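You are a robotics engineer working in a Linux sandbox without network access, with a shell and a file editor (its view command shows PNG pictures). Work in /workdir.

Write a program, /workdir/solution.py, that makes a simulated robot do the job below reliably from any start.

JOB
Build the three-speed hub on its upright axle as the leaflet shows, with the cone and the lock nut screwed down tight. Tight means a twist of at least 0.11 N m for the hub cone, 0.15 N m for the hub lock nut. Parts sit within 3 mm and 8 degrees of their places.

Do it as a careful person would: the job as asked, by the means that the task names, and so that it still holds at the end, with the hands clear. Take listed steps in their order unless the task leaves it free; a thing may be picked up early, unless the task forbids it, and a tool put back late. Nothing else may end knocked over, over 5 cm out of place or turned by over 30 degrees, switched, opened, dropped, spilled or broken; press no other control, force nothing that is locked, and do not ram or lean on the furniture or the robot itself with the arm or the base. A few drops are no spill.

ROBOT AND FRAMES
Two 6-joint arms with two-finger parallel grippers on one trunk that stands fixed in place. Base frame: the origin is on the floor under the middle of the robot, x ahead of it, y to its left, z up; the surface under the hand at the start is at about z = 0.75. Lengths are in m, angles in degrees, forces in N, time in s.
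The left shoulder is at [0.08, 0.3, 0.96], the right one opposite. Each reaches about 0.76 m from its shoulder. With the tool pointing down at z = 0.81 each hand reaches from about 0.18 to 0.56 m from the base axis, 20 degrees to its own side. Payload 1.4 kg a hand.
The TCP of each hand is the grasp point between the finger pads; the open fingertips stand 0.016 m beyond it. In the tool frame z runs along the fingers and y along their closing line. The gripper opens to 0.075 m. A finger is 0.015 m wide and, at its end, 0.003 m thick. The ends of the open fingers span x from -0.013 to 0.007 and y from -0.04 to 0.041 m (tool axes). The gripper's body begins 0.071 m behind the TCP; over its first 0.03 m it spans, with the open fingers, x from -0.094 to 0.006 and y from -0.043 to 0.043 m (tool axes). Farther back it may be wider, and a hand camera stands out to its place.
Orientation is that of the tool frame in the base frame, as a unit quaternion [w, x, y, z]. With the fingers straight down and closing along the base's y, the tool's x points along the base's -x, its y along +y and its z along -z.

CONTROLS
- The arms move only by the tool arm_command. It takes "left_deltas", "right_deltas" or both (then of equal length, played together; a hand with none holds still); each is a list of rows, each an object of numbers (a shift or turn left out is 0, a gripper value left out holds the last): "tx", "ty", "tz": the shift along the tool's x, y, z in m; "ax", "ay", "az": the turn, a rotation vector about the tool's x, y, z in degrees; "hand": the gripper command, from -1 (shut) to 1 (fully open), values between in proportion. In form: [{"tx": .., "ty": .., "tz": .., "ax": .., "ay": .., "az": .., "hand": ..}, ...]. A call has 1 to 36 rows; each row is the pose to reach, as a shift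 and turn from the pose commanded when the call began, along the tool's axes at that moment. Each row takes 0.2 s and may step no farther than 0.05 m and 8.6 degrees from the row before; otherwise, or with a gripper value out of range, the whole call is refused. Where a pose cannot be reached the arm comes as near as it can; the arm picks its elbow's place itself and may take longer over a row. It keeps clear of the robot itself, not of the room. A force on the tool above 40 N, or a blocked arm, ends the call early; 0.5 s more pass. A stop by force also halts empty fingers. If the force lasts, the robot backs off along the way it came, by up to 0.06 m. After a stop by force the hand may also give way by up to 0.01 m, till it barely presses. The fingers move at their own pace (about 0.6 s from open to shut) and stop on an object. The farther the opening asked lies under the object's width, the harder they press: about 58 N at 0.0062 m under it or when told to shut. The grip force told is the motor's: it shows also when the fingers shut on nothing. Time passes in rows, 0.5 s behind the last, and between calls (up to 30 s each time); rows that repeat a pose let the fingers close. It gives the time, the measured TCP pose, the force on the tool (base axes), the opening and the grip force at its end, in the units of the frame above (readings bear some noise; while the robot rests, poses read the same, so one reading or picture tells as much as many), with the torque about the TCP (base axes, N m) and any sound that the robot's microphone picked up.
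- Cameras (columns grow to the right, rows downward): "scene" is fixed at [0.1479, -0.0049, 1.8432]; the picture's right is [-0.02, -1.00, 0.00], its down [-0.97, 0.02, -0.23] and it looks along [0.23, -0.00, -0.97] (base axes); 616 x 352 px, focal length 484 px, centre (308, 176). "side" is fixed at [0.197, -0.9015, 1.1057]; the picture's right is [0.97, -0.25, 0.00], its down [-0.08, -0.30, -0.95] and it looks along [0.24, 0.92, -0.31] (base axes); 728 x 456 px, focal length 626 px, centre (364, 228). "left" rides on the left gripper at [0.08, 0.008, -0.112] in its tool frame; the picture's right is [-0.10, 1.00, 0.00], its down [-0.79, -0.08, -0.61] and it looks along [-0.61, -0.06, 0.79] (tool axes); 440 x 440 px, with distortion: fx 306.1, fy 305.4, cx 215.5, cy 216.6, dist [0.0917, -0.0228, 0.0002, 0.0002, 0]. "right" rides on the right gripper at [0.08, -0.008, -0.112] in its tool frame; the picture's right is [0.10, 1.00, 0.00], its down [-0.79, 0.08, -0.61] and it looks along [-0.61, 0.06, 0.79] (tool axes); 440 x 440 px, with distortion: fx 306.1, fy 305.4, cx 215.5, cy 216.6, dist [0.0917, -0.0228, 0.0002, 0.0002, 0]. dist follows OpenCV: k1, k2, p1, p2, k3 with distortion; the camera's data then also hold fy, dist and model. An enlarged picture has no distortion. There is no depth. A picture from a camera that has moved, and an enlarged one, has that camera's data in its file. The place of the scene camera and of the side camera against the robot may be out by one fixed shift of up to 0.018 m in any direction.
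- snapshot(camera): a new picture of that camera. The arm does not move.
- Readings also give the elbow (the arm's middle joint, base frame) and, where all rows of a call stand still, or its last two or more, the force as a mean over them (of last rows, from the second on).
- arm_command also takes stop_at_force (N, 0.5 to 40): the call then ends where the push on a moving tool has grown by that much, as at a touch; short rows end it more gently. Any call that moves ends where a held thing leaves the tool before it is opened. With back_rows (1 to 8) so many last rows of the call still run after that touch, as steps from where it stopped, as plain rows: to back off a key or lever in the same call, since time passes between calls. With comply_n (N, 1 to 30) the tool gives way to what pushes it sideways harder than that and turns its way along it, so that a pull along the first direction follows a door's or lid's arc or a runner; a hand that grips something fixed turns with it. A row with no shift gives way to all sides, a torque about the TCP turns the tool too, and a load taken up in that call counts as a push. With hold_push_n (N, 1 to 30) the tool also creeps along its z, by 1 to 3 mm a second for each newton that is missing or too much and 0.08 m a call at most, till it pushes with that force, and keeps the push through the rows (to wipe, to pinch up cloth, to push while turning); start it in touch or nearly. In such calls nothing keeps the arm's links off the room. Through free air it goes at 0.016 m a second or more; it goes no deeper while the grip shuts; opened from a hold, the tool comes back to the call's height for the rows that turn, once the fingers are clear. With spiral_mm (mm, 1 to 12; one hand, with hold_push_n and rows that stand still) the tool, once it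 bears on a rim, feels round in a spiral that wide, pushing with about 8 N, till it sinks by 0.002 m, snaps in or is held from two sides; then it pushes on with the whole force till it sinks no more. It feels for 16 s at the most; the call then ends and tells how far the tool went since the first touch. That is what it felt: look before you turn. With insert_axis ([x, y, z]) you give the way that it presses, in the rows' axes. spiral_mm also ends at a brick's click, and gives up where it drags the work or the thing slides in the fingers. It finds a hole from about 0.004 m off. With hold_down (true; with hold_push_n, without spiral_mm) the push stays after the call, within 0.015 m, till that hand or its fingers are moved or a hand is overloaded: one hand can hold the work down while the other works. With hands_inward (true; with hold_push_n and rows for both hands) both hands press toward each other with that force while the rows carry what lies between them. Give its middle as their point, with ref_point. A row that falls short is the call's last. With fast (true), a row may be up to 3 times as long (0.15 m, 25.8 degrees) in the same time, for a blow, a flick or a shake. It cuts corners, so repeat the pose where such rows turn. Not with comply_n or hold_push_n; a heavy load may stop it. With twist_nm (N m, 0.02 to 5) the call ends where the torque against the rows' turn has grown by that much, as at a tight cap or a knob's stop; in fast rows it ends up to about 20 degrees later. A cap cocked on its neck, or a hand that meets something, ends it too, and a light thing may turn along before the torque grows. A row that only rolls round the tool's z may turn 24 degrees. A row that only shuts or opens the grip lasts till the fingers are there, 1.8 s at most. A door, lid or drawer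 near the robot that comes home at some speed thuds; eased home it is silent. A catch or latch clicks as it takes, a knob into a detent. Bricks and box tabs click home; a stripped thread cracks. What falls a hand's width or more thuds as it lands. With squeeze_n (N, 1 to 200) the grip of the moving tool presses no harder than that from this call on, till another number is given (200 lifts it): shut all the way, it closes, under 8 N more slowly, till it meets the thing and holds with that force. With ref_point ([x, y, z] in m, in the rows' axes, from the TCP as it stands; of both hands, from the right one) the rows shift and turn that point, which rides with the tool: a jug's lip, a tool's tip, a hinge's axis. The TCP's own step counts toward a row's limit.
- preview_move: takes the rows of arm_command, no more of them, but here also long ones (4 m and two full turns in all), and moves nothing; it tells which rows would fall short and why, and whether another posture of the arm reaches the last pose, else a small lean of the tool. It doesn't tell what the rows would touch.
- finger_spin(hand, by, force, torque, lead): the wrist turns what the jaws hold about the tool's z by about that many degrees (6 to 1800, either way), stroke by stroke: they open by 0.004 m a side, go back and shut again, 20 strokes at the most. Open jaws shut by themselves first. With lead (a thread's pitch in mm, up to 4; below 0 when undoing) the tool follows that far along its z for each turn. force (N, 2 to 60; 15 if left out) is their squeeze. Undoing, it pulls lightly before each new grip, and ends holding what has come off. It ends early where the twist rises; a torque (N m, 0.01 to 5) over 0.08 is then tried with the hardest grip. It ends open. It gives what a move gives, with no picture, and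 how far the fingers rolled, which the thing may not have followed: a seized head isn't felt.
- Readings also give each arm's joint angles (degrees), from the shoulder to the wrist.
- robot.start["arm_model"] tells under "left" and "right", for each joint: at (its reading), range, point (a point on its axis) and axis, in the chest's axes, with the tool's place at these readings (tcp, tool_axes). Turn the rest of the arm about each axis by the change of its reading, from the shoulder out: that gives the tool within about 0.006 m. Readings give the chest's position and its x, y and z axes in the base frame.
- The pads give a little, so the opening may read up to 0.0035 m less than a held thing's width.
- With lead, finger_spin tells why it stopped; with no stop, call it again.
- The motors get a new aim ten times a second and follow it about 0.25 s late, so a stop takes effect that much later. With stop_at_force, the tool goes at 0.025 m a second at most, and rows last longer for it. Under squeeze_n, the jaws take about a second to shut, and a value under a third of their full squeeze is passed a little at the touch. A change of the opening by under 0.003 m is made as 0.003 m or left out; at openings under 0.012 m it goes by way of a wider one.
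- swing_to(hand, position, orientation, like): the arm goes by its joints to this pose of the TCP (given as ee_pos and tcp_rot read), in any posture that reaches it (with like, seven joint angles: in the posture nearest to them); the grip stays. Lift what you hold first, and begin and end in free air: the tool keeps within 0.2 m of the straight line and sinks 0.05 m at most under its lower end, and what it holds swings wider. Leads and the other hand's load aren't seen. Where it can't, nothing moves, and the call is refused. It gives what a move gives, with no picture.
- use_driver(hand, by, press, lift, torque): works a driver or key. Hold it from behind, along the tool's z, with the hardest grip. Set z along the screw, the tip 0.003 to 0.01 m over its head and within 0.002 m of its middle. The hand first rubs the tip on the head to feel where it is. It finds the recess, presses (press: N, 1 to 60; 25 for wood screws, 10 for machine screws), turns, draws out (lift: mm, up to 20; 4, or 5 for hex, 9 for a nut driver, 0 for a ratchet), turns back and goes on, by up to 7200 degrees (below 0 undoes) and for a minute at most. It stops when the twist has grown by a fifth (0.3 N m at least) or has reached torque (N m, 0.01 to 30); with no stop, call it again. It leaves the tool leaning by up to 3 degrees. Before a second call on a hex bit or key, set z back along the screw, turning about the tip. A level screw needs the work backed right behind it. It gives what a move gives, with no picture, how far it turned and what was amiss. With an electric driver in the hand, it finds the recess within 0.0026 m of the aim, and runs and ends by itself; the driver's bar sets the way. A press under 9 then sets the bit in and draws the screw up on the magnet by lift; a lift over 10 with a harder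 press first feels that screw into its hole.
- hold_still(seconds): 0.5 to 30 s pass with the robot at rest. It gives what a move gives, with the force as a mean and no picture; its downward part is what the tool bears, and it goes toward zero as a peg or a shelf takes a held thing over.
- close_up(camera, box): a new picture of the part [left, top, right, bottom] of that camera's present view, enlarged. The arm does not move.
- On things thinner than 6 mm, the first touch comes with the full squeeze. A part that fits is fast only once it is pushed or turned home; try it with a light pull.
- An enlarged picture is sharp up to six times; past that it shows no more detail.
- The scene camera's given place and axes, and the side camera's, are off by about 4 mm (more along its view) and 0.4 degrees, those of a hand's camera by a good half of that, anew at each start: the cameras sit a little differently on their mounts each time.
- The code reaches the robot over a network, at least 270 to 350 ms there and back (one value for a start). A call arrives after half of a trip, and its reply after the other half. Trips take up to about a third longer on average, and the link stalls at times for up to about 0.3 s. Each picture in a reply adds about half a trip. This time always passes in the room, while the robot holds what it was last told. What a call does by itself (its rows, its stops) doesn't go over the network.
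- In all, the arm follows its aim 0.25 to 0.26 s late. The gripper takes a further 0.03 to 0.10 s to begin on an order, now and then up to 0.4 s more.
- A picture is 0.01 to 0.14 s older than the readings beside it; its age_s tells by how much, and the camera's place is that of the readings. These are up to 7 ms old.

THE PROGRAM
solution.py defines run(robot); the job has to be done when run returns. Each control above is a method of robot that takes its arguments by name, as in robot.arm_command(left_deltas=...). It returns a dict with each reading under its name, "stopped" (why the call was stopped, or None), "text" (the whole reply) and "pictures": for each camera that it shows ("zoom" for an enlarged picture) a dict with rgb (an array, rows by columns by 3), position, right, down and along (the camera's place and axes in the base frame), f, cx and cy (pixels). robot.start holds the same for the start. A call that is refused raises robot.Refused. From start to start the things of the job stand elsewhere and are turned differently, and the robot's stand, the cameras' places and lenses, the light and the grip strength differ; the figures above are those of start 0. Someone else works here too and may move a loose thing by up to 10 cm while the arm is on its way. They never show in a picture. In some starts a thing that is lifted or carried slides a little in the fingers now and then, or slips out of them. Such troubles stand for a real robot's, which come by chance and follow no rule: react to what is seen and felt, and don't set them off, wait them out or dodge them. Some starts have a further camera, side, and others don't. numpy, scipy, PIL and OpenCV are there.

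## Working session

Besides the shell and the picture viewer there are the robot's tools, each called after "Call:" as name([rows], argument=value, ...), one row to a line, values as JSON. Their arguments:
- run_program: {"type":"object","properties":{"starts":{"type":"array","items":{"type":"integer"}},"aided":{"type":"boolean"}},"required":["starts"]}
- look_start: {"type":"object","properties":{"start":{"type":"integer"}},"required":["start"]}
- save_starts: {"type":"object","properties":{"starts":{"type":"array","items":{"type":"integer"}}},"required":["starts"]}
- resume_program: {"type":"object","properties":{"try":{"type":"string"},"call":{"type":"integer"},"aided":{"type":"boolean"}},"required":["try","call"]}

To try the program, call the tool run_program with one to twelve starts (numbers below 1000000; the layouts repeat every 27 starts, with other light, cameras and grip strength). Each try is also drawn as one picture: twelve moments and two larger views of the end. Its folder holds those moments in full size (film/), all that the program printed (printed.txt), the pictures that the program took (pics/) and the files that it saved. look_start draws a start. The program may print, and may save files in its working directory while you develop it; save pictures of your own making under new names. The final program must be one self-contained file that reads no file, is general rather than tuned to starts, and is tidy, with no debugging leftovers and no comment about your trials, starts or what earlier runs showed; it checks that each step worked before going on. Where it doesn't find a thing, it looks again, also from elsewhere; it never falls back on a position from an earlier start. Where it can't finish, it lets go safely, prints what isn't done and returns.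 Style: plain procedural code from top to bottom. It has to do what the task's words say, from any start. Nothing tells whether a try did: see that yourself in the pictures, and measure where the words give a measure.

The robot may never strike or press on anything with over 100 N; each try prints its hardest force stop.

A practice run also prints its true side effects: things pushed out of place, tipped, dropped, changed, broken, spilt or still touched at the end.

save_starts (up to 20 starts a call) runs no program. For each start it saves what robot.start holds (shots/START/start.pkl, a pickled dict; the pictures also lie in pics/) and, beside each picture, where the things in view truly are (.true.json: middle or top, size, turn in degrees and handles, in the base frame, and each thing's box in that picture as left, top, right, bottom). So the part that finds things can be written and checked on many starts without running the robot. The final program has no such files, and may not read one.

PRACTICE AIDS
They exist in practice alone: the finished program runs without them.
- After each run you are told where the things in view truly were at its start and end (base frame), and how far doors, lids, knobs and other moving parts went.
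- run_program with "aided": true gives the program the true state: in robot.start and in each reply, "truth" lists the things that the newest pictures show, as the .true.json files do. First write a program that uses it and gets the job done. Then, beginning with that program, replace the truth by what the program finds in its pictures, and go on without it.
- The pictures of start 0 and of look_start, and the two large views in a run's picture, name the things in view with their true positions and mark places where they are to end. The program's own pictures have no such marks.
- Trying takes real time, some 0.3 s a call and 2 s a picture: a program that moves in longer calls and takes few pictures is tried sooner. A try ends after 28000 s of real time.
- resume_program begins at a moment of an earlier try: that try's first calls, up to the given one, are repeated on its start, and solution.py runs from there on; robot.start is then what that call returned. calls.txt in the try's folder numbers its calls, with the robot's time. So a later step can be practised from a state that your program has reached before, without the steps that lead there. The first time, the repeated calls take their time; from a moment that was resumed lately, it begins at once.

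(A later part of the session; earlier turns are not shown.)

```bash
cd /workdir && cat src/d_arm.py src/e_room.py
```

```text
# ---------------------------------------------------------------- the arms

JOINTS = [0, 1, 3, 4, 5, 6]
WIDEST = 75.0
# An arm's flaws: six joint offsets, two sag factors, its base's shift and tilt, its hand's shift and turn.
USUAL_FLAWS = np.r_[np.zeros(6), 1, 1, np.zeros(5), 1.5, 0, 2.3, np.zeros(3)]
FLAW_SPREAD = np.r_[1, 1, 1, 1.5, 2.5, 2.5, 0.3, 0.3, 2.5, 2.5, 2.5, 0.8, 0.8, 1, 1, 1, 0.3, 0.3, 0.3]
SAG = np.array([(0, 1.6, 1.5, 0, 0, 0), (0, 0, 0, 4.4, 4.4, 0)]) / 1000  # degrees per mm of lever: arm, wrist


def tool_pose(place, yaw, pitch):
    """The fingers close level and point down, leaning by pitch toward the heading yaw."""
    return pose(place) @ spin(yaw) @ pose(turn=(0, 180 - pitch, 0))


def pitch_of(T):
    return np.degrees(np.arctan2(T[:3, 2] @ toward(yaw_of(T)), -T[2, 2]))


def make_arm(robot, side):
    model = robot.start["arm_model"][side]
    chest = np.eye(4)
    chest[:3, :3], chest[:3, 3] = np.transpose(robot.start["chest axes"]), np.multiply(robot.start["chest position"], 1000)
    home = pose(np.multiply(model["tcp"], 1000), Rotation.from_matrix(np.transpose(model["tool_axes"])).as_rotvec(degrees=True))
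    arm = SimpleNamespace(robot=robot, side=side, outward=1 if side == "left" else -1, home=chest @ home,
                          rest=np.array(model["at"])[JOINTS], limits=np.array(model["range"])[JOINTS],
                          points=apply(chest, np.array(model["point"])[JOINTS] * 1000),
                          axes=unit(np.array(model["axis"])[JOINTS]) @ chest[:3, :3].T,
                          flaws=USUAL_FLAWS, opening=WIDEST, width=WIDEST, held=None, grip=None, adrift=True,
                          bias=np.eye(4), post=None, reply=robot.start)
    arm.stated_mount = inverse(arm.home) @ make_view(robot.start["pictures"][side]).stated
    arm.mount = arm.stated_mount.copy()
    arm.read = arm.command = arm.home
    arm.aim = true_pose(arm, arm.home)
    return arm


def forward(arm, joints):
    """The tool's pose at these joint angles, and its change for each joint (per radian)."""
    turns = Rotation.from_rotvec(arm.axes * (joints - arm.rest)[:, None], degrees=True).as_matrix()
    R, t, axes, points = np.eye(3), np.zeros(3), [], []
    for turn, axis, point in zip(turns, arm.axes, arm.points):
        axes.append(R @ axis)
        points.append(R @ point + t)
        R = R @ turn
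        t = points[-1] - R @ point
    T = np.eye(4)
    T[:3, :3], T[:3, 3] = R @ arm.home[:3, :3], R @ arm.home[:3, 3] + t
    return T, np.c_[np.cross(axes, T[:3, 3] - np.array(points)), axes].T


def room_left(arm, joints):
    """How many degrees the joints are from the nearest limit or from a straight elbow."""
    return min((joints - arm.limits[:, 0]).min(), (arm.limits[:, 1] - joints).min(), joints[2] - 22)


def solve_joints(arm, T, joints=None):
    """Joint angles for a tool pose, and their room to the limits (below 0: out of reach)."""
    joints = np.r_[bearing(arm, T[:3, 3]), arm.rest[1:]] if joints is None else joints.copy()
    scale = np.r_[np.full(3, 0.005), np.ones(3)]
    for _ in range(25):
        now, slopes = forward(arm, joints)
        error = np.r_[T[:3, 3] - now[:3, 3], cv2.Rodrigues(T[:3, :3] @ now[:3, :3].T)[0].ravel()] * scale
        if np.abs(error).max() < 2e-5:
            return joints, room_left(arm, joints)
        slopes = slopes * scale[:, None]
        step = np.degrees(slopes.T @ np.linalg.solve(slopes @ slopes.T + 1e-5 * np.eye(6), error))
        joints += step * min(1, 25 / np.abs(step).max())
    return joints, -90.0


def bend(arm, joints, flaws):
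    """How far the joints truly are from their readings: fixed offsets and the sag under the arm's weight."""
    T, slopes = forward(arm, joints)
    levers = slopes[2] + np.cross(slopes[3:].T, T[:3, :3] @ (-35, 0, -90))[:, 2]
    return flaws[:6] - flaws[6:8] @ SAG * levers


def end_flaws(arm, flaws):
    return pose(arm.points[0] + flaws[8:11], (*flaws[11:13], 0)) @ pose(-arm.points[0]), pose(flaws[13:16], flaws[16:])


def flawed_pose(arm, joints, flaws):
    base, hand = end_flaws(arm, flaws)
    return base @ forward(arm, joints + bend(arm, joints, flaws))[0] @ hand


def true_pose(arm, read):
    return flawed_pose(arm, solve_joints(arm, read)[0], arm.flaws)


def command_for(arm, T, near=None):
    """The pose to command so that the tool truly gets to T, with its joint angles and their room to the limits."""
    base, hand = end_flaws(arm, arm.flaws)
    joints, spare = solve_joints(arm, inverse(base) @ T @ inverse(hand), near)
    told = joints - bend(arm, joints - bend(arm, joints, arm.flaws), arm.flaws)
    return forward(arm, told)[0], joints, min(spare, room_left(arm, told))


def reaches(arm, T, margin=3.0):
    return command_for(arm, T)[2] >= margin


def bearing(arm, point):
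    return heading(np.subtract(point[:2], arm.points[0, :2]))


def extent(arm, point):
    return np.linalg.norm(np.subtract(point[:2], arm.points[0, :2]))


def take_readings(arm, reply):
    w, x, y, z = reply[arm.side + "_tcp_rot"]
    arm.read = pose(np.multiply(reply[arm.side + "_ee_pos"], 1000), Rotation.from_quat([x, y, z, w]).as_rotvec(degrees=True))
    arm.width = reply[arm.side + "_width"] * 1000
    arm.reply = reply


def check_load(arm):
    if arm.held and "left the tool" in (arm.reply["stopped"] or ""):
        part, arm.held = arm.held, None
        part.pose = tool_now(arm) @ arm.grip
        raise Lost(part, "slipped out of the fingers")


def tool_now(arm):
    return true_pose(arm, arm.read)


def between(arm, A, B, step=30.0, turn=6.0):
    """Poses from A (left out) to B, on an arc round the arm's base."""
    base = pose(arm.points[0])
    angles = bearing(arm, A[:3, 3]), bearing(arm, B[:3, 3])
    first, last = (spin(-angle) @ inverse(base) @ T for angle, T in zip(angles, (A, B)))
    change, swing = difference(last, first), angles[1] - angles[0]
    length = np.hypot(np.linalg.norm(change[:3]), np.radians(swing) * max(extent(arm, A[:3, 3]), extent(arm, B[:3, 3])))
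    count = int(np.ceil(max(length / step, (np.linalg.norm(change[3:]) + abs(swing)) / turn, 1)))
    return [base @ spin(angles[0] + swing * share) @ nudged(first, change * share) for share in np.arange(1, count + 1) / count]


def follow(arm, poses, opening=None, **options):
    """Runs the tool through true poses, a row each. Tells whether it got to the end unstopped."""
    joints = None
    for first in range(0, len(poses), 36):
        rows = []
        for T in poses[first:first + 36]:
            command, joints, _ = command_for(arm, T, joints)
            step = inverse(arm.command) @ command
            rows.append(dict(zip(("tx", "ty", "tz", "ax", "ay", "az"), np.r_[step[:3, 3] / 1000, turn_of(step)].tolist())))
            if opening is not None:
                rows[-1]["hand"] = float(np.clip(2 * opening / WIDEST - 1, -1, 1))
        try:
            reply = arm.robot.arm_command(**{arm.side + "_deltas": rows}, **options)
        except arm.robot.Refused as refusal:
            raise Trouble(f"the {arm.side} arm refused a move: {refusal}") from refusal
        take_readings(arm, reply)
        arm.opening = arm.opening if opening is None else opening
        if reply["stopped"] or "out of reach" in reply["text"]:
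            arm.command, arm.aim, arm.adrift = arm.read, tool_now(arm), True
            check_load(arm)
            return False
        arm.command, arm.aim = command, T
    return True


def move(arm, goal, step=20.0, settle=2, **options):
    return follow(arm, between(arm, arm.aim, goal, step) + [goal] * settle, **options)


def set_fingers(arm, opening, **options):
    follow(arm, [arm.aim] * 2, opening, **options)


def regain_command(arm):
    """Makes the commanded pose known exactly by naming it outright. For free air only."""
    command = command_for(arm, arm.aim)[0]
    x, y, z, w = Rotation.from_matrix(command[:3, :3]).as_quat().tolist()
    try:
        take_readings(arm, arm.robot.swing_to(hand=arm.side, position=(command[:3, 3] / 1000).tolist(), orientation=[w, x, y, z],
                                              like=list(arm.reply[arm.side + "_joint angles"])))
    except arm.robot.Refused:
        return
    arm.command, arm.adrift = (arm.read, True) if arm.reply["stopped"] else (command, False)
    check_load(arm)


# ---------------------------------------------------------------- the hand cameras

def placed(arm, picture):
    """A view that knows the tool's and the camera's true poses."""
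    view = make_view(picture)
    view.arm, view.read = arm, view.stated @ inverse(arm.stated_mount)
    view.tool = true_pose(arm, view.read)
    view.eye = view.tool @ arm.mount
    view.hand = (gripper_solids(arm.width, 0.8), inverse(arm.mount))
    return view


def snapshot(arm):
    return placed(arm, arm.robot.snapshot(camera=arm.side)["pictures"][arm.side])


def close_up(arm, point, field, eye=None):
    """An enlarged picture, about field millimetres wide, round a point of the room."""
    lens = arm.robot.start["pictures"][arm.side]
    size = lens["rgb"].shape[0]
    x, y, depth = apply(inverse(tool_now(arm) @ arm.mount if eye is None else eye), point)
    half = np.clip(field / 2 * lens["f"] / max(depth, 50), size / 12, size / 2)
    middle = np.array([x, y]) / max(depth, 50)
    middle = middle * (1 + lens["dist"][0] * (middle @ middle)) * lens["f"] + (lens["cx"], lens["cy"])
    middle = np.clip(middle, half, size - half)
    return placed(arm, arm.robot.close_up(camera=arm.side, box=np.r_[middle - half, middle + half].tolist())["pictures"]["zoom"])


def viewpoint(arm, point, yaw, pitch, distance, rise=-0.3):
    """The tool pose from which the camera sees a point at that distance; rise is its place in the picture's height."""
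    T = tool_pose((0, 0, 0), yaw, pitch)
    return pose(point - apply(T @ arm.mount, unit(np.array([0, rise, 1.0])) * distance)) @ T
# ---------------------------------------------------------------- keeping clear of things

TABLE = 750.0
TRUNK = (convex(box((-400, 174), (-700, 700), (0, 862))), *(convex(prism(62, 860, 1020) + (70, y, 0)) for y in (300, -300)))
FINGER_STEPS = [(16, -7, 2.8), (-12, -24, 7.5), (-40, -42, 19), (-62, -94, 26), (-71, -94, 26)]  # z, front x, thickness
GRIPPERS = {}


def gripper_solids(width, grown=0.0):
    """The fingers, body, wrist and camera as convex solids in the tool's frame."""
    key = (round(width * 2) / 2, grown)
    if key not in GRIPPERS:
        solids = []
        for sign in (1, -1):
            levels = [box((front - grown, 6 + grown), sign * np.array([key[0] / 2 - grown, key[0] / 2 + thick + grown]), [z + grown])
                      for z, front, thick in FINGER_STEPS]
            solids += [np.r_[lower, upper] for lower, upper in zip(levels, levels[1:])]
        wide = max(45, key[0] / 2 + 26)
        solids += [box((-94, 8), (-wide, wide), (-80, -63)), box((-94, 8), (-46, 46), (-101, -68)), box((-100, -10), (-42, 42), (-275, -101))]
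        if not grown:
            solids += [box((-10, 80), (-14, 14), (-137, -114)), apply(pose((80, 0, -112), (0, -37.5, 0)), box((-12, 12), (-20, 20), (-22, 1)))]
        GRIPPERS[key] = tuple(convex(corners) for corners in solids)
    return GRIPPERS[key]


def obstacles(job, arm, without=None, other_at=None):
    """Points on all that the arm has to keep clear of."""
    points = [job.fixed_points]
    points += [apply(part.pose, part.kind.studs) for part in job.parts if part is not arm.held and part is not without]
    other = other_arm(job, arm)
    for solid in gripper_solids(other.width):
        halfway = (solid.corners[:, None] + solid.corners[None])[np.triu_indices(len(solid.corners))] / 2
        points.append(apply(other.aim if other_at is None else other_at, halfway))
    return np.concatenate(points)


def other_arm(job, arm):
    return job.arms[1] if arm is job.arms[0] else job.arms[0]


def clearance(job, T, solids, points, floor=True):
    """About how far solids that ride on the tool at pose T stay from the points, the walls and the table."""
    local = apply(inverse(T), points)
    local = local[np.linalg.norm(local - (-10, 0, -90), axis=1) < 240]
    corners = apply(T, np.concatenate([solid.corners for solid in solids]))
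    gaps = [distance_to(solid, local).min() for solid in solids if len(local)] + [distance_to(wall, corners).min() for wall in job.walls + job.leaflet]
    return min(gaps + [corners[:, 2].min() - TABLE if floor else 50.0])


def riding_solids(arm):
    load = () if arm.held is None else (convex(apply(arm.grip, prism(arm.held.kind.radius, 0, arm.held.kind.height) + (arm.held.kind.middle, 0, 0))),)
    return gripper_solids(arm.width if arm.held else max(arm.width, arm.opening)) + load


def lifted(arm, T, height, within):
    """T raised to a height and drawn in toward the arm's base as far as needed."""
    out = pose((0, 0, max(0, height - T[2, 3]))) @ T
    inward = pose(-10 * toward(bearing(arm, T[:3, 3])))
    while extent(arm, out[:3, 3]) > 150 and (extent(arm, out[:3, 3]) > within or not reaches(arm, out, 3)):
        out = inward @ out
    return out


def plan_route(job, arm, start, goal):
    """Corner poses of the lowest way to the goal that is in reach and clear, or None."""
    solids, points = riding_solids(arm), obstacles(job, arm)
    ends = [(T, clearance(job, T, solids, points)) for T in (start, goal)]
    lowest = min(start[2, 3], goal[2, 3])
    for margin in (14, 6):
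        for within in (1000, 330):
            for height in [lowest] + [z for z in (830, 870, 910, 950, 990, 1030) if z > lowest + 5]:
                corners = [start, lifted(arm, start, height, within), lifted(arm, goal, height, within), goal]
                joints = None
                for T in (T for A, B in zip(corners, corners[1:]) for T in between(arm, A, B, 10, 4)):
                    needed = min([margin] + [gap - 1.5 + np.linalg.norm((T - end)[:3, 3] * (0.2, 0.2, 0.02)) for end, gap in ends])
                    _, joints, spare = command_for(arm, T, joints)
                    if spare < 0.5 or clearance(job, T, solids, points) < needed:
                        break
                else:
                    return corners
    return None


def travel(job, arm, goal, settle=2):
    """Takes the tool to a pose through free air."""
    if arm.adrift or np.linalg.norm(difference(tool_now(arm), arm.aim)[:3]) > 6:
        note("adrift", arm.side, arm.adrift, difference(tool_now(arm), arm.aim))
        arm.aim = tool_now(arm)
        regain_command(arm)
    corners = plan_route(job, arm, arm.aim, goal)
    if corners is None:
        raise Trouble(f"the {arm.side} arm has no clear way")
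    rows = []
    for A, B in zip(corners, corners[1:]):
        if np.abs(difference(A, B)).max() > 0.5:
            rows += between(arm, A, B, 25 if arm.held else 35, 7.5) + [B]
    if not follow(arm, rows + [goal] * settle):
        raise Trouble(f"the {arm.side} arm was stopped on its way: {arm.reply['stopped']}")


def parking_pose(arm):
    return tool_pose(arm.points[0] * (1, 1, 0) + (270, 0, 980), 0, 15)


def park(job, arm):
    if np.abs(difference(arm.aim, parking_pose(arm))).max() > 3:
        travel(job, arm, parking_pose(arm), settle=1)
        regain_command(arm)
```

```bash
cd /workdir && cat src/h_plan.py src/k_main.py
```

```text
# ---------------------------------------------------------------- choosing how to hold a part

FINGER_GAP = 4.0
SWING_GAP = 7.5
CROSSING = 150.0  # how far a hand may reach into the other's half
PITCHES = (0, 10, 20, 25, 30, 35, 40, 45, 50)
# The least and the best lean of the hand, where it takes more than usual to keep it off the axle.
LEANS = {LARGE_CAGE.name: (35, 45), DRIVER.name: (35, 45), BALL_RING.name: (45, 50), SPRING.name: (30, 43), CLUTCH.name: (30, 40),
         CARRIER.name: (25, 36), PLANET.name: (35, 40), GEAR_RING.name: (25, 32)}
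TIP, SUN = (AXLE_TIP, 1.6), (SUN_TOP, 0.9)
# For each kind: the heights of its underside at which it has to be lined up, each with the millimetres allowed; its seat's height.
GATES = {LARGE_CAGE.name: (TIP, SUN), DRIVER.name: (TIP, SUN), BALL_RING.name: ((AXLE_TIP, 4), (54, 0.6)), SPRING.name: (TIP, SUN),
         CLUTCH.name: (TIP, SUN), CARRIER.name: (TIP, SUN), PLANET.name: ((99, 0.5),), GEAR_RING.name: ((AXLE_TIP, 4), (92, 0.7)),
         PLATE.name: (TIP, (99, 0.5)), PAWL.name: ((109, 0.5),), SHELL.name: ((AXLE_TIP, 4), (92, 0.7)),
         SMALL_CAGE.name: ((AXLE_TIP, 0.7),), CONE.name: ((AXLE_TIP, 0.6),), SPACER.name: ((AXLE_TIP, 0.7),), NUT.name: ((AXLE_TIP, 0.6),)}
SEATS = {LARGE_CAGE.name: 28.3, DRIVER.name: 29.6, BALL_RING.name: 38.4, SPRING.name: 54.7, CLUTCH.name: 63.4, CARRIER.name: 72,
         PLANET.name: 79.7, GEAR_RING.name: 49.4, PLATE.name: 91.8, PAWL.name: 99.7, SHELL.name: 42.5, SMALL_CAGE.name: 121.7,
         CONE.name: 130, SPACER.name: 140.2, NUT.name: 148.2}
# The twists in N m at which screwing stops: well above tight, well below what harms the thread.
TWISTS = {CONE.name: 0.2, NUT.name: 0.26}
# Parts that go onto pins: the kind that carries the pins, and the seats in its frame.
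PINNED = {PLANET.name: (CARRIER, PLANET_PINS), PAWL.name: (PLATE, [T @ spin(6) for T in PAWL_PINS]),
          PLATE.name: (CARRIER, [spin(angle) @ pose((0, 0, 20)) for angle in (0, 120, 240)])}


def fitted(job, kind):
    return [part for part in job.parts if part.kind is kind and part.fitted]


def lying(job, kind):
    return [part for part in job.parts if part.kind is kind and not part.fitted]


def free_pins(job, kind):
    """The part whose pins take this kind, and the free seats on it."""
    if kind.name not in PINNED:
        return None, []
    base, seats = PINNED[kind.name]
    return fitted(job, base)[0], [seat for seat in seats if not any(part.seat is seat for part in fitted(job, kind))]


def width_of(kind, grip):
    return 8.0 if kind is PAWL and grip % 180 == 0 else kind.width


def hold_of(kind, grip, pitch):
    """The tool's pose in a part's frame: the pads' lowest corner at the foot of the band, the part amid the pads."""
    low, high = kind.band
    slope, height = np.tan(np.radians(pitch)), min(5, (high - low) / 2 + 1)
    front = 13 * np.cos(np.radians(pitch)) + (height - 13 * np.sin(np.radians(pitch))) * np.tan(np.radians(30 - pitch))
    front = min(front, height / max(slope, 0.01))
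    T = tool_pose((0, 0, 0), grip, pitch)
    foot = (kind.middle, 0, low + max(0, -13 * np.sin(np.radians(pitch))))
    return pose(foot - toward(grip) * (front - height * slope) / 2 - apply(T, (6, 0, 15))) @ T


def line_of_sight(arm):
    eye = arm.stated_mount[:3, 3]
    return convex(np.r_[box(*[(-3, 3)] * 3) + eye, box(*[(-5, 5)] * 3) + 0.3 * eye + (0, 0, 6)])


def best_grips(job, arm, part, at, pitch, grips, most=1, gap=FINGER_GAP):
    """The grips by which the arm can take a part that lies at a pose, the most natural first, with their costs.

    The fingers come down with that gap to the part, and need about as much room on their outside.
    """
    if arm.outward * at[1, 3] < -CROSSING:
        return []
    points = obstacles(job, arm, part, parking_pose(other_arm(job, arm)))
    points, sight = points[np.linalg.norm(points[:, :2] - at[:2, 3], axis=1) < 230], line_of_sight(arm)
    turns = {grip: abs(wrap(heading(at[:, 0]) + grip - bearing(arm, at[:3, 3]))) for grip in grips}
    found = []
    for grip in sorted((grip for grip in grips if turns[grip] < 115), key=turns.get):
        if len(found) >= most and turns[grip] / 40 > sorted(found)[most - 1][0]:
            break
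        T = at @ hold_of(part.kind, grip, pitch)
        solids, room = gripper_solids(width_of(part.kind, grip) + 2 * gap) + (sight,), 50
        for height in (0, 15, 40, 80):
            room = min(room, clearance(job, raised(T, height), solids, points, floor=False)) if room > gap - 1.5 else room
        if room > gap - 1.5 and reaches(arm, T) and reaches(arm, raised(T, 45)):
            found.append((turns[grip] / 40 + max(0, 10 - room) / 3, grip))
    return sorted(found)[:most]


def over_seat(job, kind, yaw, grip, height):
    """A part's pose at a height over its seat, when the hand holds it by grip and heads along yaw. Pins are on the near side."""
    T = spin(yaw - grip)
    if kind is PAWL:
        T = T @ inverse(PINNED[kind.name][1][0])
        T = pose(-T[:3, 3]) @ spin(yaw - grip)
    if kind is PLANET:
        T = pose(-np.hypot(*PLANET_PINS[0][:2, 3]) * toward(yaw)) @ T
    return pose((*job.stand[:2, 3], TABLE + height - T[2, 3])) @ T


def base_turn(job, kind, yaw, grip):
    """The least turn of the pins' bearer that brings a free seat under a part brought along yaw, and that seat."""
    base, seats = free_pins(job, kind)
    T = inverse(job.stand) @ over_seat(job, kind, yaw, grip, 0)
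    places = [inverse(job.stand) @ base.pose @ seat for seat in seats]
    turns = [wrap(heading(T[:, 3]) - heading(place[:, 3]) if kind is PLANET else heading(T[:, 0]) - heading(place[:, 0])) for place in places]
    best = int(np.argmin(np.abs(turns)))
    return turns[best], seats[best]


def turning_cost(job, kind, yaw, grip):
    """The cost of turning the pins' bearer for a part. For the plate it can't be turned: the gear ring covers it by then."""
    turn = abs(base_turn(job, kind, yaw, grip)[0]) if kind.name in PINNED else 0
    return 0 if turn <= 6 else np.inf if kind is PLATE else 1.5 + turn / 120


def off_hub(job, points):
    return points[np.linalg.norm(points[:, :2] - job.stand[:2, 3], axis=1) > 40]


def best_berths(job, arm, kind, pitch):
    """The headings along which the arm can bring a part to its seat, the best watched first, with their costs."""
    watcher, gates = other_arm(job, arm), GATES[kind.name]
    points, solids = off_hub(job, obstacles(job, arm, None, watcher.post)), gripper_solids(kind.width + 2 * FINGER_GAP)
    natural, found = bearing(arm, job.stand[:3, 3]), []
    for yaw in natural + np.arange(-50, 51, 10):
        poses = [over_seat(job, kind, yaw, 90, z) @ hold_of(kind, 90, pitch) for z in (gates[0][0] + 14, max(gates[-1][0] - 5, SEATS[kind.name]))]
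        if all(reaches(arm, T) for T in poses) and min(clearance(job, T, solids, points) for T in poses) > 3:
            found.append((abs(abs(yaw - yaw_of(watcher.post)) - 55) / 20 + abs(yaw - natural) / 40, yaw))
    return sorted(found)


def choose_way(job, part, at, berths, gap=FINGER_GAP):
    """The cheapest way to take a part from a pose straight to its seat, or None."""
    kind, ways = part.kind, []
    lowest, liked = LEANS.get(kind.name, (20, 30))
    for arm in job.arms:
        for pitch in sorted((pitch for pitch in PITCHES if pitch >= lowest), key=lambda pitch: abs(pitch - liked)):
            if (arm.side, pitch) not in berths:
                berths[arm.side, pitch] = best_berths(job, arm, kind, pitch)
            least = abs(pitch - liked) / 8 + extent(arm, at[:3, 3]) / 400 + 0.7 * job.tried.count((arm.side, pitch))
            if not berths[arm.side, pitch] or any(way.cost < least + berths[arm.side, pitch][0][0] for way in ways):
                continue
            grips = [90] if kind is PAWL else kind.grips
            ends = {grip: min((cost + turning_cost(job, kind, yaw, grip), yaw) for cost, yaw in berths[arm.side, pitch]) for grip in grips}
            grips = [grip for grip in grips if ends[grip][0] < np.inf]
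            for cost, grip in best_grips(job, arm, part, at, pitch, grips, 6 if kind is PLATE else 1, gap):
                ways.append(SimpleNamespace(cost=least + cost + ends[grip][0], arm=arm, pitch=pitch, grip=grip, gap=gap, yaw=ends[grip][1]))
    return min(ways, key=lambda way: way.cost, default=None)


def free_spots(job, part):
    """Places on the table to put a part down between two grips, the roomiest and nearest to the robot's middle first."""
    points = obstacles(job, job.arms[0], part, pose((0, 0, 3000)))[:, :2]
    spots = [np.array([x, y]) for x in range(300, 481, 20) for y in job.stand[1, 3] + np.arange(-240, 241, 20)]
    rooms = [np.linalg.norm(points - spot, axis=1).min() - part.kind.radius for spot in spots]
    chosen = []
    for _, k in sorted((np.hypot(spot[0] - 380, spot[1]) / 5 - min(room, 70), k) for k, (spot, room) in enumerate(zip(spots, rooms)) if room > 25):
        if all(np.linalg.norm(spots[k] - other) > 70 for other in chosen):
            chosen.append(spots[k])
    return chosen[:8]


def choose_relay(job, part, berths, gap):
    """A way to put a part down where it can be taken anew for its seat, or None."""
    kind = part.kind
    picks = [(cost + abs(pitch - 20) / 15 + extent(arm, part.pose[:3, 3]) / 400 + job.tried.count((arm.side, pitch)), arm, pitch, grip)
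             for arm in job.arms for pitch in (-20, -10) + PITCHES
             for cost, grip in best_grips(job, arm, part, part.pose, pitch, kind.grips, 2 if kind is PAWL else 1, gap)]
    for spot in free_spots(job, part):
        hopeless = set()
        for _, arm, pitch, grip in sorted(picks, key=lambda pick: pick[0])[:8]:
            for turn in (0, 30, -30, 60, -60, 90, -90):
                yaw = round((bearing(arm, spot) + turn - grip) / 15) * 15
                at, key = pose((*spot, TABLE), (0, 0, yaw)) @ pose((-kind.middle, 0, 0)), yaw % 360 if kind is PAWL else 0
                if key not in hopeless and best_grips(job, arm, part, at, pitch, [grip]):
                    if choose_way(job, part, at, berths):
                        return SimpleNamespace(arm=arm, pitch=pitch, grip=grip, gap=gap, at=at)
                    hopeless.add(key)
    return None


def swing_range(job, arm, part, pitch):
    """The widest run of headings along which the arm can hold a part that sits on the axle, with the other arm parked."""
    points, solids = obstacles(job, arm, part, parking_pose(other_arm(job, arm))), gripper_solids(part.kind.width + 2 * SWING_GAP)
    points = np.r_[off_hub(job, points), apply(job.stand, studs(AXLE[-1:]))]
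    natural, ends = bearing(arm, part.pose[:3, 3]), []
    for sense in (-1, 1):
        angle = 0
        while abs(angle) <= 75:
            T = pose(part.pose[:3, 3]) @ hold_of(part.kind, natural + angle, pitch)
            if not (reaches(arm, T, 5) and reaches(arm, raised(T, 14), 1)) or clearance(job, T, solids, points) < 4:
                break
            angle += 5 * sense
        ends.append(natural + angle - 5 * sense)
    return ends


def choose_swing(job, part, least=30):
    """The arm, the pitch and the headings for turning a part on the axle."""
    options = [(arm, pitch, *swing_range(job, arm, part, pitch)) for arm in job.arms for pitch in (25, 30, 35, 40, 45)]
    arm, pitch, low, high = max(options, key=lambda option: min(option[3] - option[2], 130) - option[1] / 2)
    if high - low < least:
        raise Trouble(f"no arm can turn the {part.kind.name}")
    return SimpleNamespace(arm=arm, pitch=pitch, low=low, high=high)
# ---------------------------------------------------------------- the steps of the job

def over_hub(job, T):
    return np.linalg.norm(T[:2, 3] - job.stand[:2, 3]) < 45


def above_seat(part):
    return part.pose[2, 3] - TABLE - SEATS[part.kind.name]


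def seat_held_part(job, arm):
    """Lowers the held part onto the hub and lets it go there."""
    part = arm.held
    bring_home(job, arm)
    let_go(arm)
    part.fitted = True
    if part.kind.name not in TWISTS:
        part.pose = raised(part.pose, -above_seat(part))


def fit_part(job, part, way):
    """Takes a part from the table to its seat."""
    kind, arm, watcher = part.kind, way.arm, other_arm(job, way.arm)
    note("WAY", kind.name, arm.side, way.pitch, way.grip, way.gap, way.yaw, way.cost)
    base, seat, yaw = free_pins(job, kind)[0], None, way.yaw
    if base is not None:
        watch(job, watcher)
        look_at_hub(job, watcher, base, 0, 10)
        turn = base_turn(job, kind, yaw, way.grip)[0]
        if abs(turn) > 6 and kind is not PLATE:
            turn_on_axle(job, base, turn)
        turn, seat = base_turn(job, kind, yaw, way.grip)
        yaw -= turn
    part.base, part.seat = base, seat
    take(job, part, way)
    short = pose(-12 * toward(yaw) * (kind in (PLANET, PAWL)))
    travel(job, arm, short @ over_seat(job, kind, yaw, way.grip, GATES[kind.name][0][0] + 12) @ inverse(arm.grip))
    watch(job, watcher)
    look_in_hand(job, arm)
    seat_held_part(job, arm)


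def fetch(job, kind):
    """Brings a part of this kind to the hub or, if no hand can do that in one go, to a better place on the table."""
    if not lying(job, kind) and job.tried.count("search") < 2:
        job.tried.append("search")
        search(job)
    wanted = sum(other is kind for other in ORDER) - len(fitted(job, kind))
    parts, berths = sorted(lying(job, kind), key=lambda part: -part.score)[:wanted], {}
    if not parts:
        raise Trouble(f"no {kind.name} is to be seen")
    for gap in (FINGER_GAP, 2.5, 1.5):
        ways = [(way, part) for part in parts if (way := choose_way(job, part, part.pose, berths, gap))]
        if ways:
            way, part = min(ways, key=lambda option: option[0].cost)
            return fit_part(job, part, way)
        for part in parts:
            if relay := choose_relay(job, part, berths, gap):
                note("RELAY", kind.name, relay.arm.side, relay.pitch, relay.grip, gap, relay.at[:2, 3])
                take(job, part, relay)
                return put_down(job, relay.arm, relay.at)
    raise Trouble(f"no hand can take the {kind.name}")


def find_on_hub(job, part):
    """Measures with both cameras how high a part sits on its axle or pin. Tells whether it is there at all."""
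    arms = sorted(job.arms, key=at_post)
    for arm in arms:
        watch(job, arm)
    if max(look_at_hub(job, arm, part, rise, twist) for arm, rise, twist in zip(arms[::-1], (9, 3), (25, 5))) > 0.5:
        return True
    half = (GATES[part.kind.name][0][0] + 2 - SEATS[part.kind.name]) / 2
    for arm in arms:
        part.pose = raised(part.pose, half - above_seat(part))
        if look_at_hub(job, arm, part, half + 1.5, 0 if part.kind.period < 60 else 15) > 0.5:
            return True
    return False


def reseat(job, part):
    """Takes hold of a part that hangs above its seat and brings it down."""
    way, kind = choose_swing(job, part, 0), part.kind
    yaws = heading(part.pose[:, 0]) + np.array([90] if kind is PAWL else kind.grips)
    yaw = yaws[np.abs(wrap(yaws - (heading(job.stand[:3, 3] - part.pose[:3, 3]) if kind is PLANET else (way.low + way.high) / 2))).argmin()]
    arm = way.arm
    straddle(job, way, part, wrap(yaw))
    steer(arm, grip_pose(arm, part, yaw, way.pitch), 1.0)
    set_fingers(arm, 0, squeeze_n=200)
    if not -4.5 < arm.width - kind.width < 2.5:
        raise Trouble(f"the fingers missed the {kind.name}")
    arm.held, arm.grip, part.fitted = part, inverse(arm.bias @ tool_now(arm)) @ part.pose, False
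    watch(job, other_arm(job, arm))
    seat_held_part(job, arm)


def secure(job, part):
    """Checks a part that has been put on the hub, and works it home if need be. Tells whether it is done."""
    if not find_on_hub(job, part):
        raise Lost(part, "is not on the hub")
    threaded = part.kind.name in TWISTS
    if threaded and above_seat(part) < 8:
        screw_down(job, part)
        if find_on_hub(job, part) and above_seat(part) < 1.2:
            return True
        raise Trouble(f"the {part.kind.name} is tight short of its seat")
    if above_seat(part) < 1.6:
        return True
    note("HUNG", part.kind.name, above_seat(part))
    reseat(job, part)
    return False


def set_aside(job, arm):
    """Lifts the held part clear and sets it down on a free spot of the table."""
    part, hold = arm.held, inverse(arm.grip)
    rise = AXLE_TIP + 10 if over_hub(job, held_pose(arm)) else 20
    if held_height(arm) < rise:
        move(arm, raised(arm.aim, rise - held_height(arm) + 6), step=8)
    for spot in free_spots(job, part):
        at = pose((*spot, TABLE), (0, 0, bearing(arm, spot) - yaw_of(hold))) @ pose((-part.kind.middle, 0, 0))
        if best_grips(job, arm, part, at, pitch_of(hold), [round(yaw_of(hold)) % 360]):
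            return put_down(job, arm, at)
    raise Trouble(f"there is no room to put the {part.kind.name} down")


def back_off(job, arm):
    """Moves the tool a little way up, outward or back, wherever that gives it more room."""
    solids, points = riding_solids(arm), obstacles(job, arm)
    for shift in ((0, 0, 30), (0, 50 * arm.outward, 10), (-40, 0, 10)):
        start = tool_now(arm)
        gaps = [clearance(job, pose(np.multiply(shift, share)) @ start, solids, points) for share in np.linspace(0, 1, 6)]
        if reaches(arm, pose(shift) @ start, 1) and min(gaps) > min(gaps[0], 6) - 1.5:
            move(arm, pose(shift) @ start, step=8, settle=0)


def free_hand(job, arm):
    """Empties a hand without dropping anything, and parks it."""
    if arm.held:
        set_aside(job, arm)
    elif arm.opening == 0 and arm.width > 3:
        ease(arm)
        set_fingers(arm, arm.width + 2 * FINGER_GAP)
    if arm.aim[2, 3] < TABLE + AXLE_TIP + 20 and reaches(arm, raised(arm.aim, 25), 1):
        move(arm, raised(arm.aim, 25), step=8, settle=0)
    park(job, arm)


def free_hands(job):
    """Frees both hands, the lower one first; one that is hemmed in backs off and waits for the other."""
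    waiting = sorted(job.arms, key=lambda arm: arm.aim[2, 3])
    for _ in range(6):
        arm = waiting.pop(0)
        try:
            free_hand(job, arm)
        except Lost:
            raise
        except Trouble:
            back_off(job, arm)
            waiting.append(arm)
        if not waiting:
            return
    raise Trouble("the hands can't get clear")


def look_again(job, part):
    """Looks for a part that got lost: on the hub if it was lost over it, then on the table round there."""
    place = middle_of(part)
    if over_hub(job, part.pose):
        part.pose, part.fitted = job.stand if part.base is None else part.base.pose @ part.seat, True
        part.pose = raised(part.pose, -above_seat(part))
        job.parts.append(part)
        if find_on_hub(job, part):
            return
        job.parts.pop()
    search(job, place)
    search(job)


def build(job, kind):
    """Does one step of the leaflet, setting right what goes wrong on the way. Tells whether it got done."""
    before, job.tried = len(fitted(job, kind)), []
    lost, upset = None, False
    for _ in range(14):
        try:
            if upset:
                free_hands(job)
                upset = False
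            if lost is not None:
                part, lost = lost, None
                look_again(job, part)
            if len(fitted(job, kind)) == before:
                fetch(job, kind)
            elif secure(job, part := next(part for part in fitted(job, kind) if not part.done)):
                part.done = True
                return True
        except Trouble as trouble:
            print(f"Trouble: {trouble}.")
            upset = True
            if isinstance(trouble, Lost):
                lost = trouble.part
                job.parts = [part for part in job.parts if part is not lost]
    return False
```

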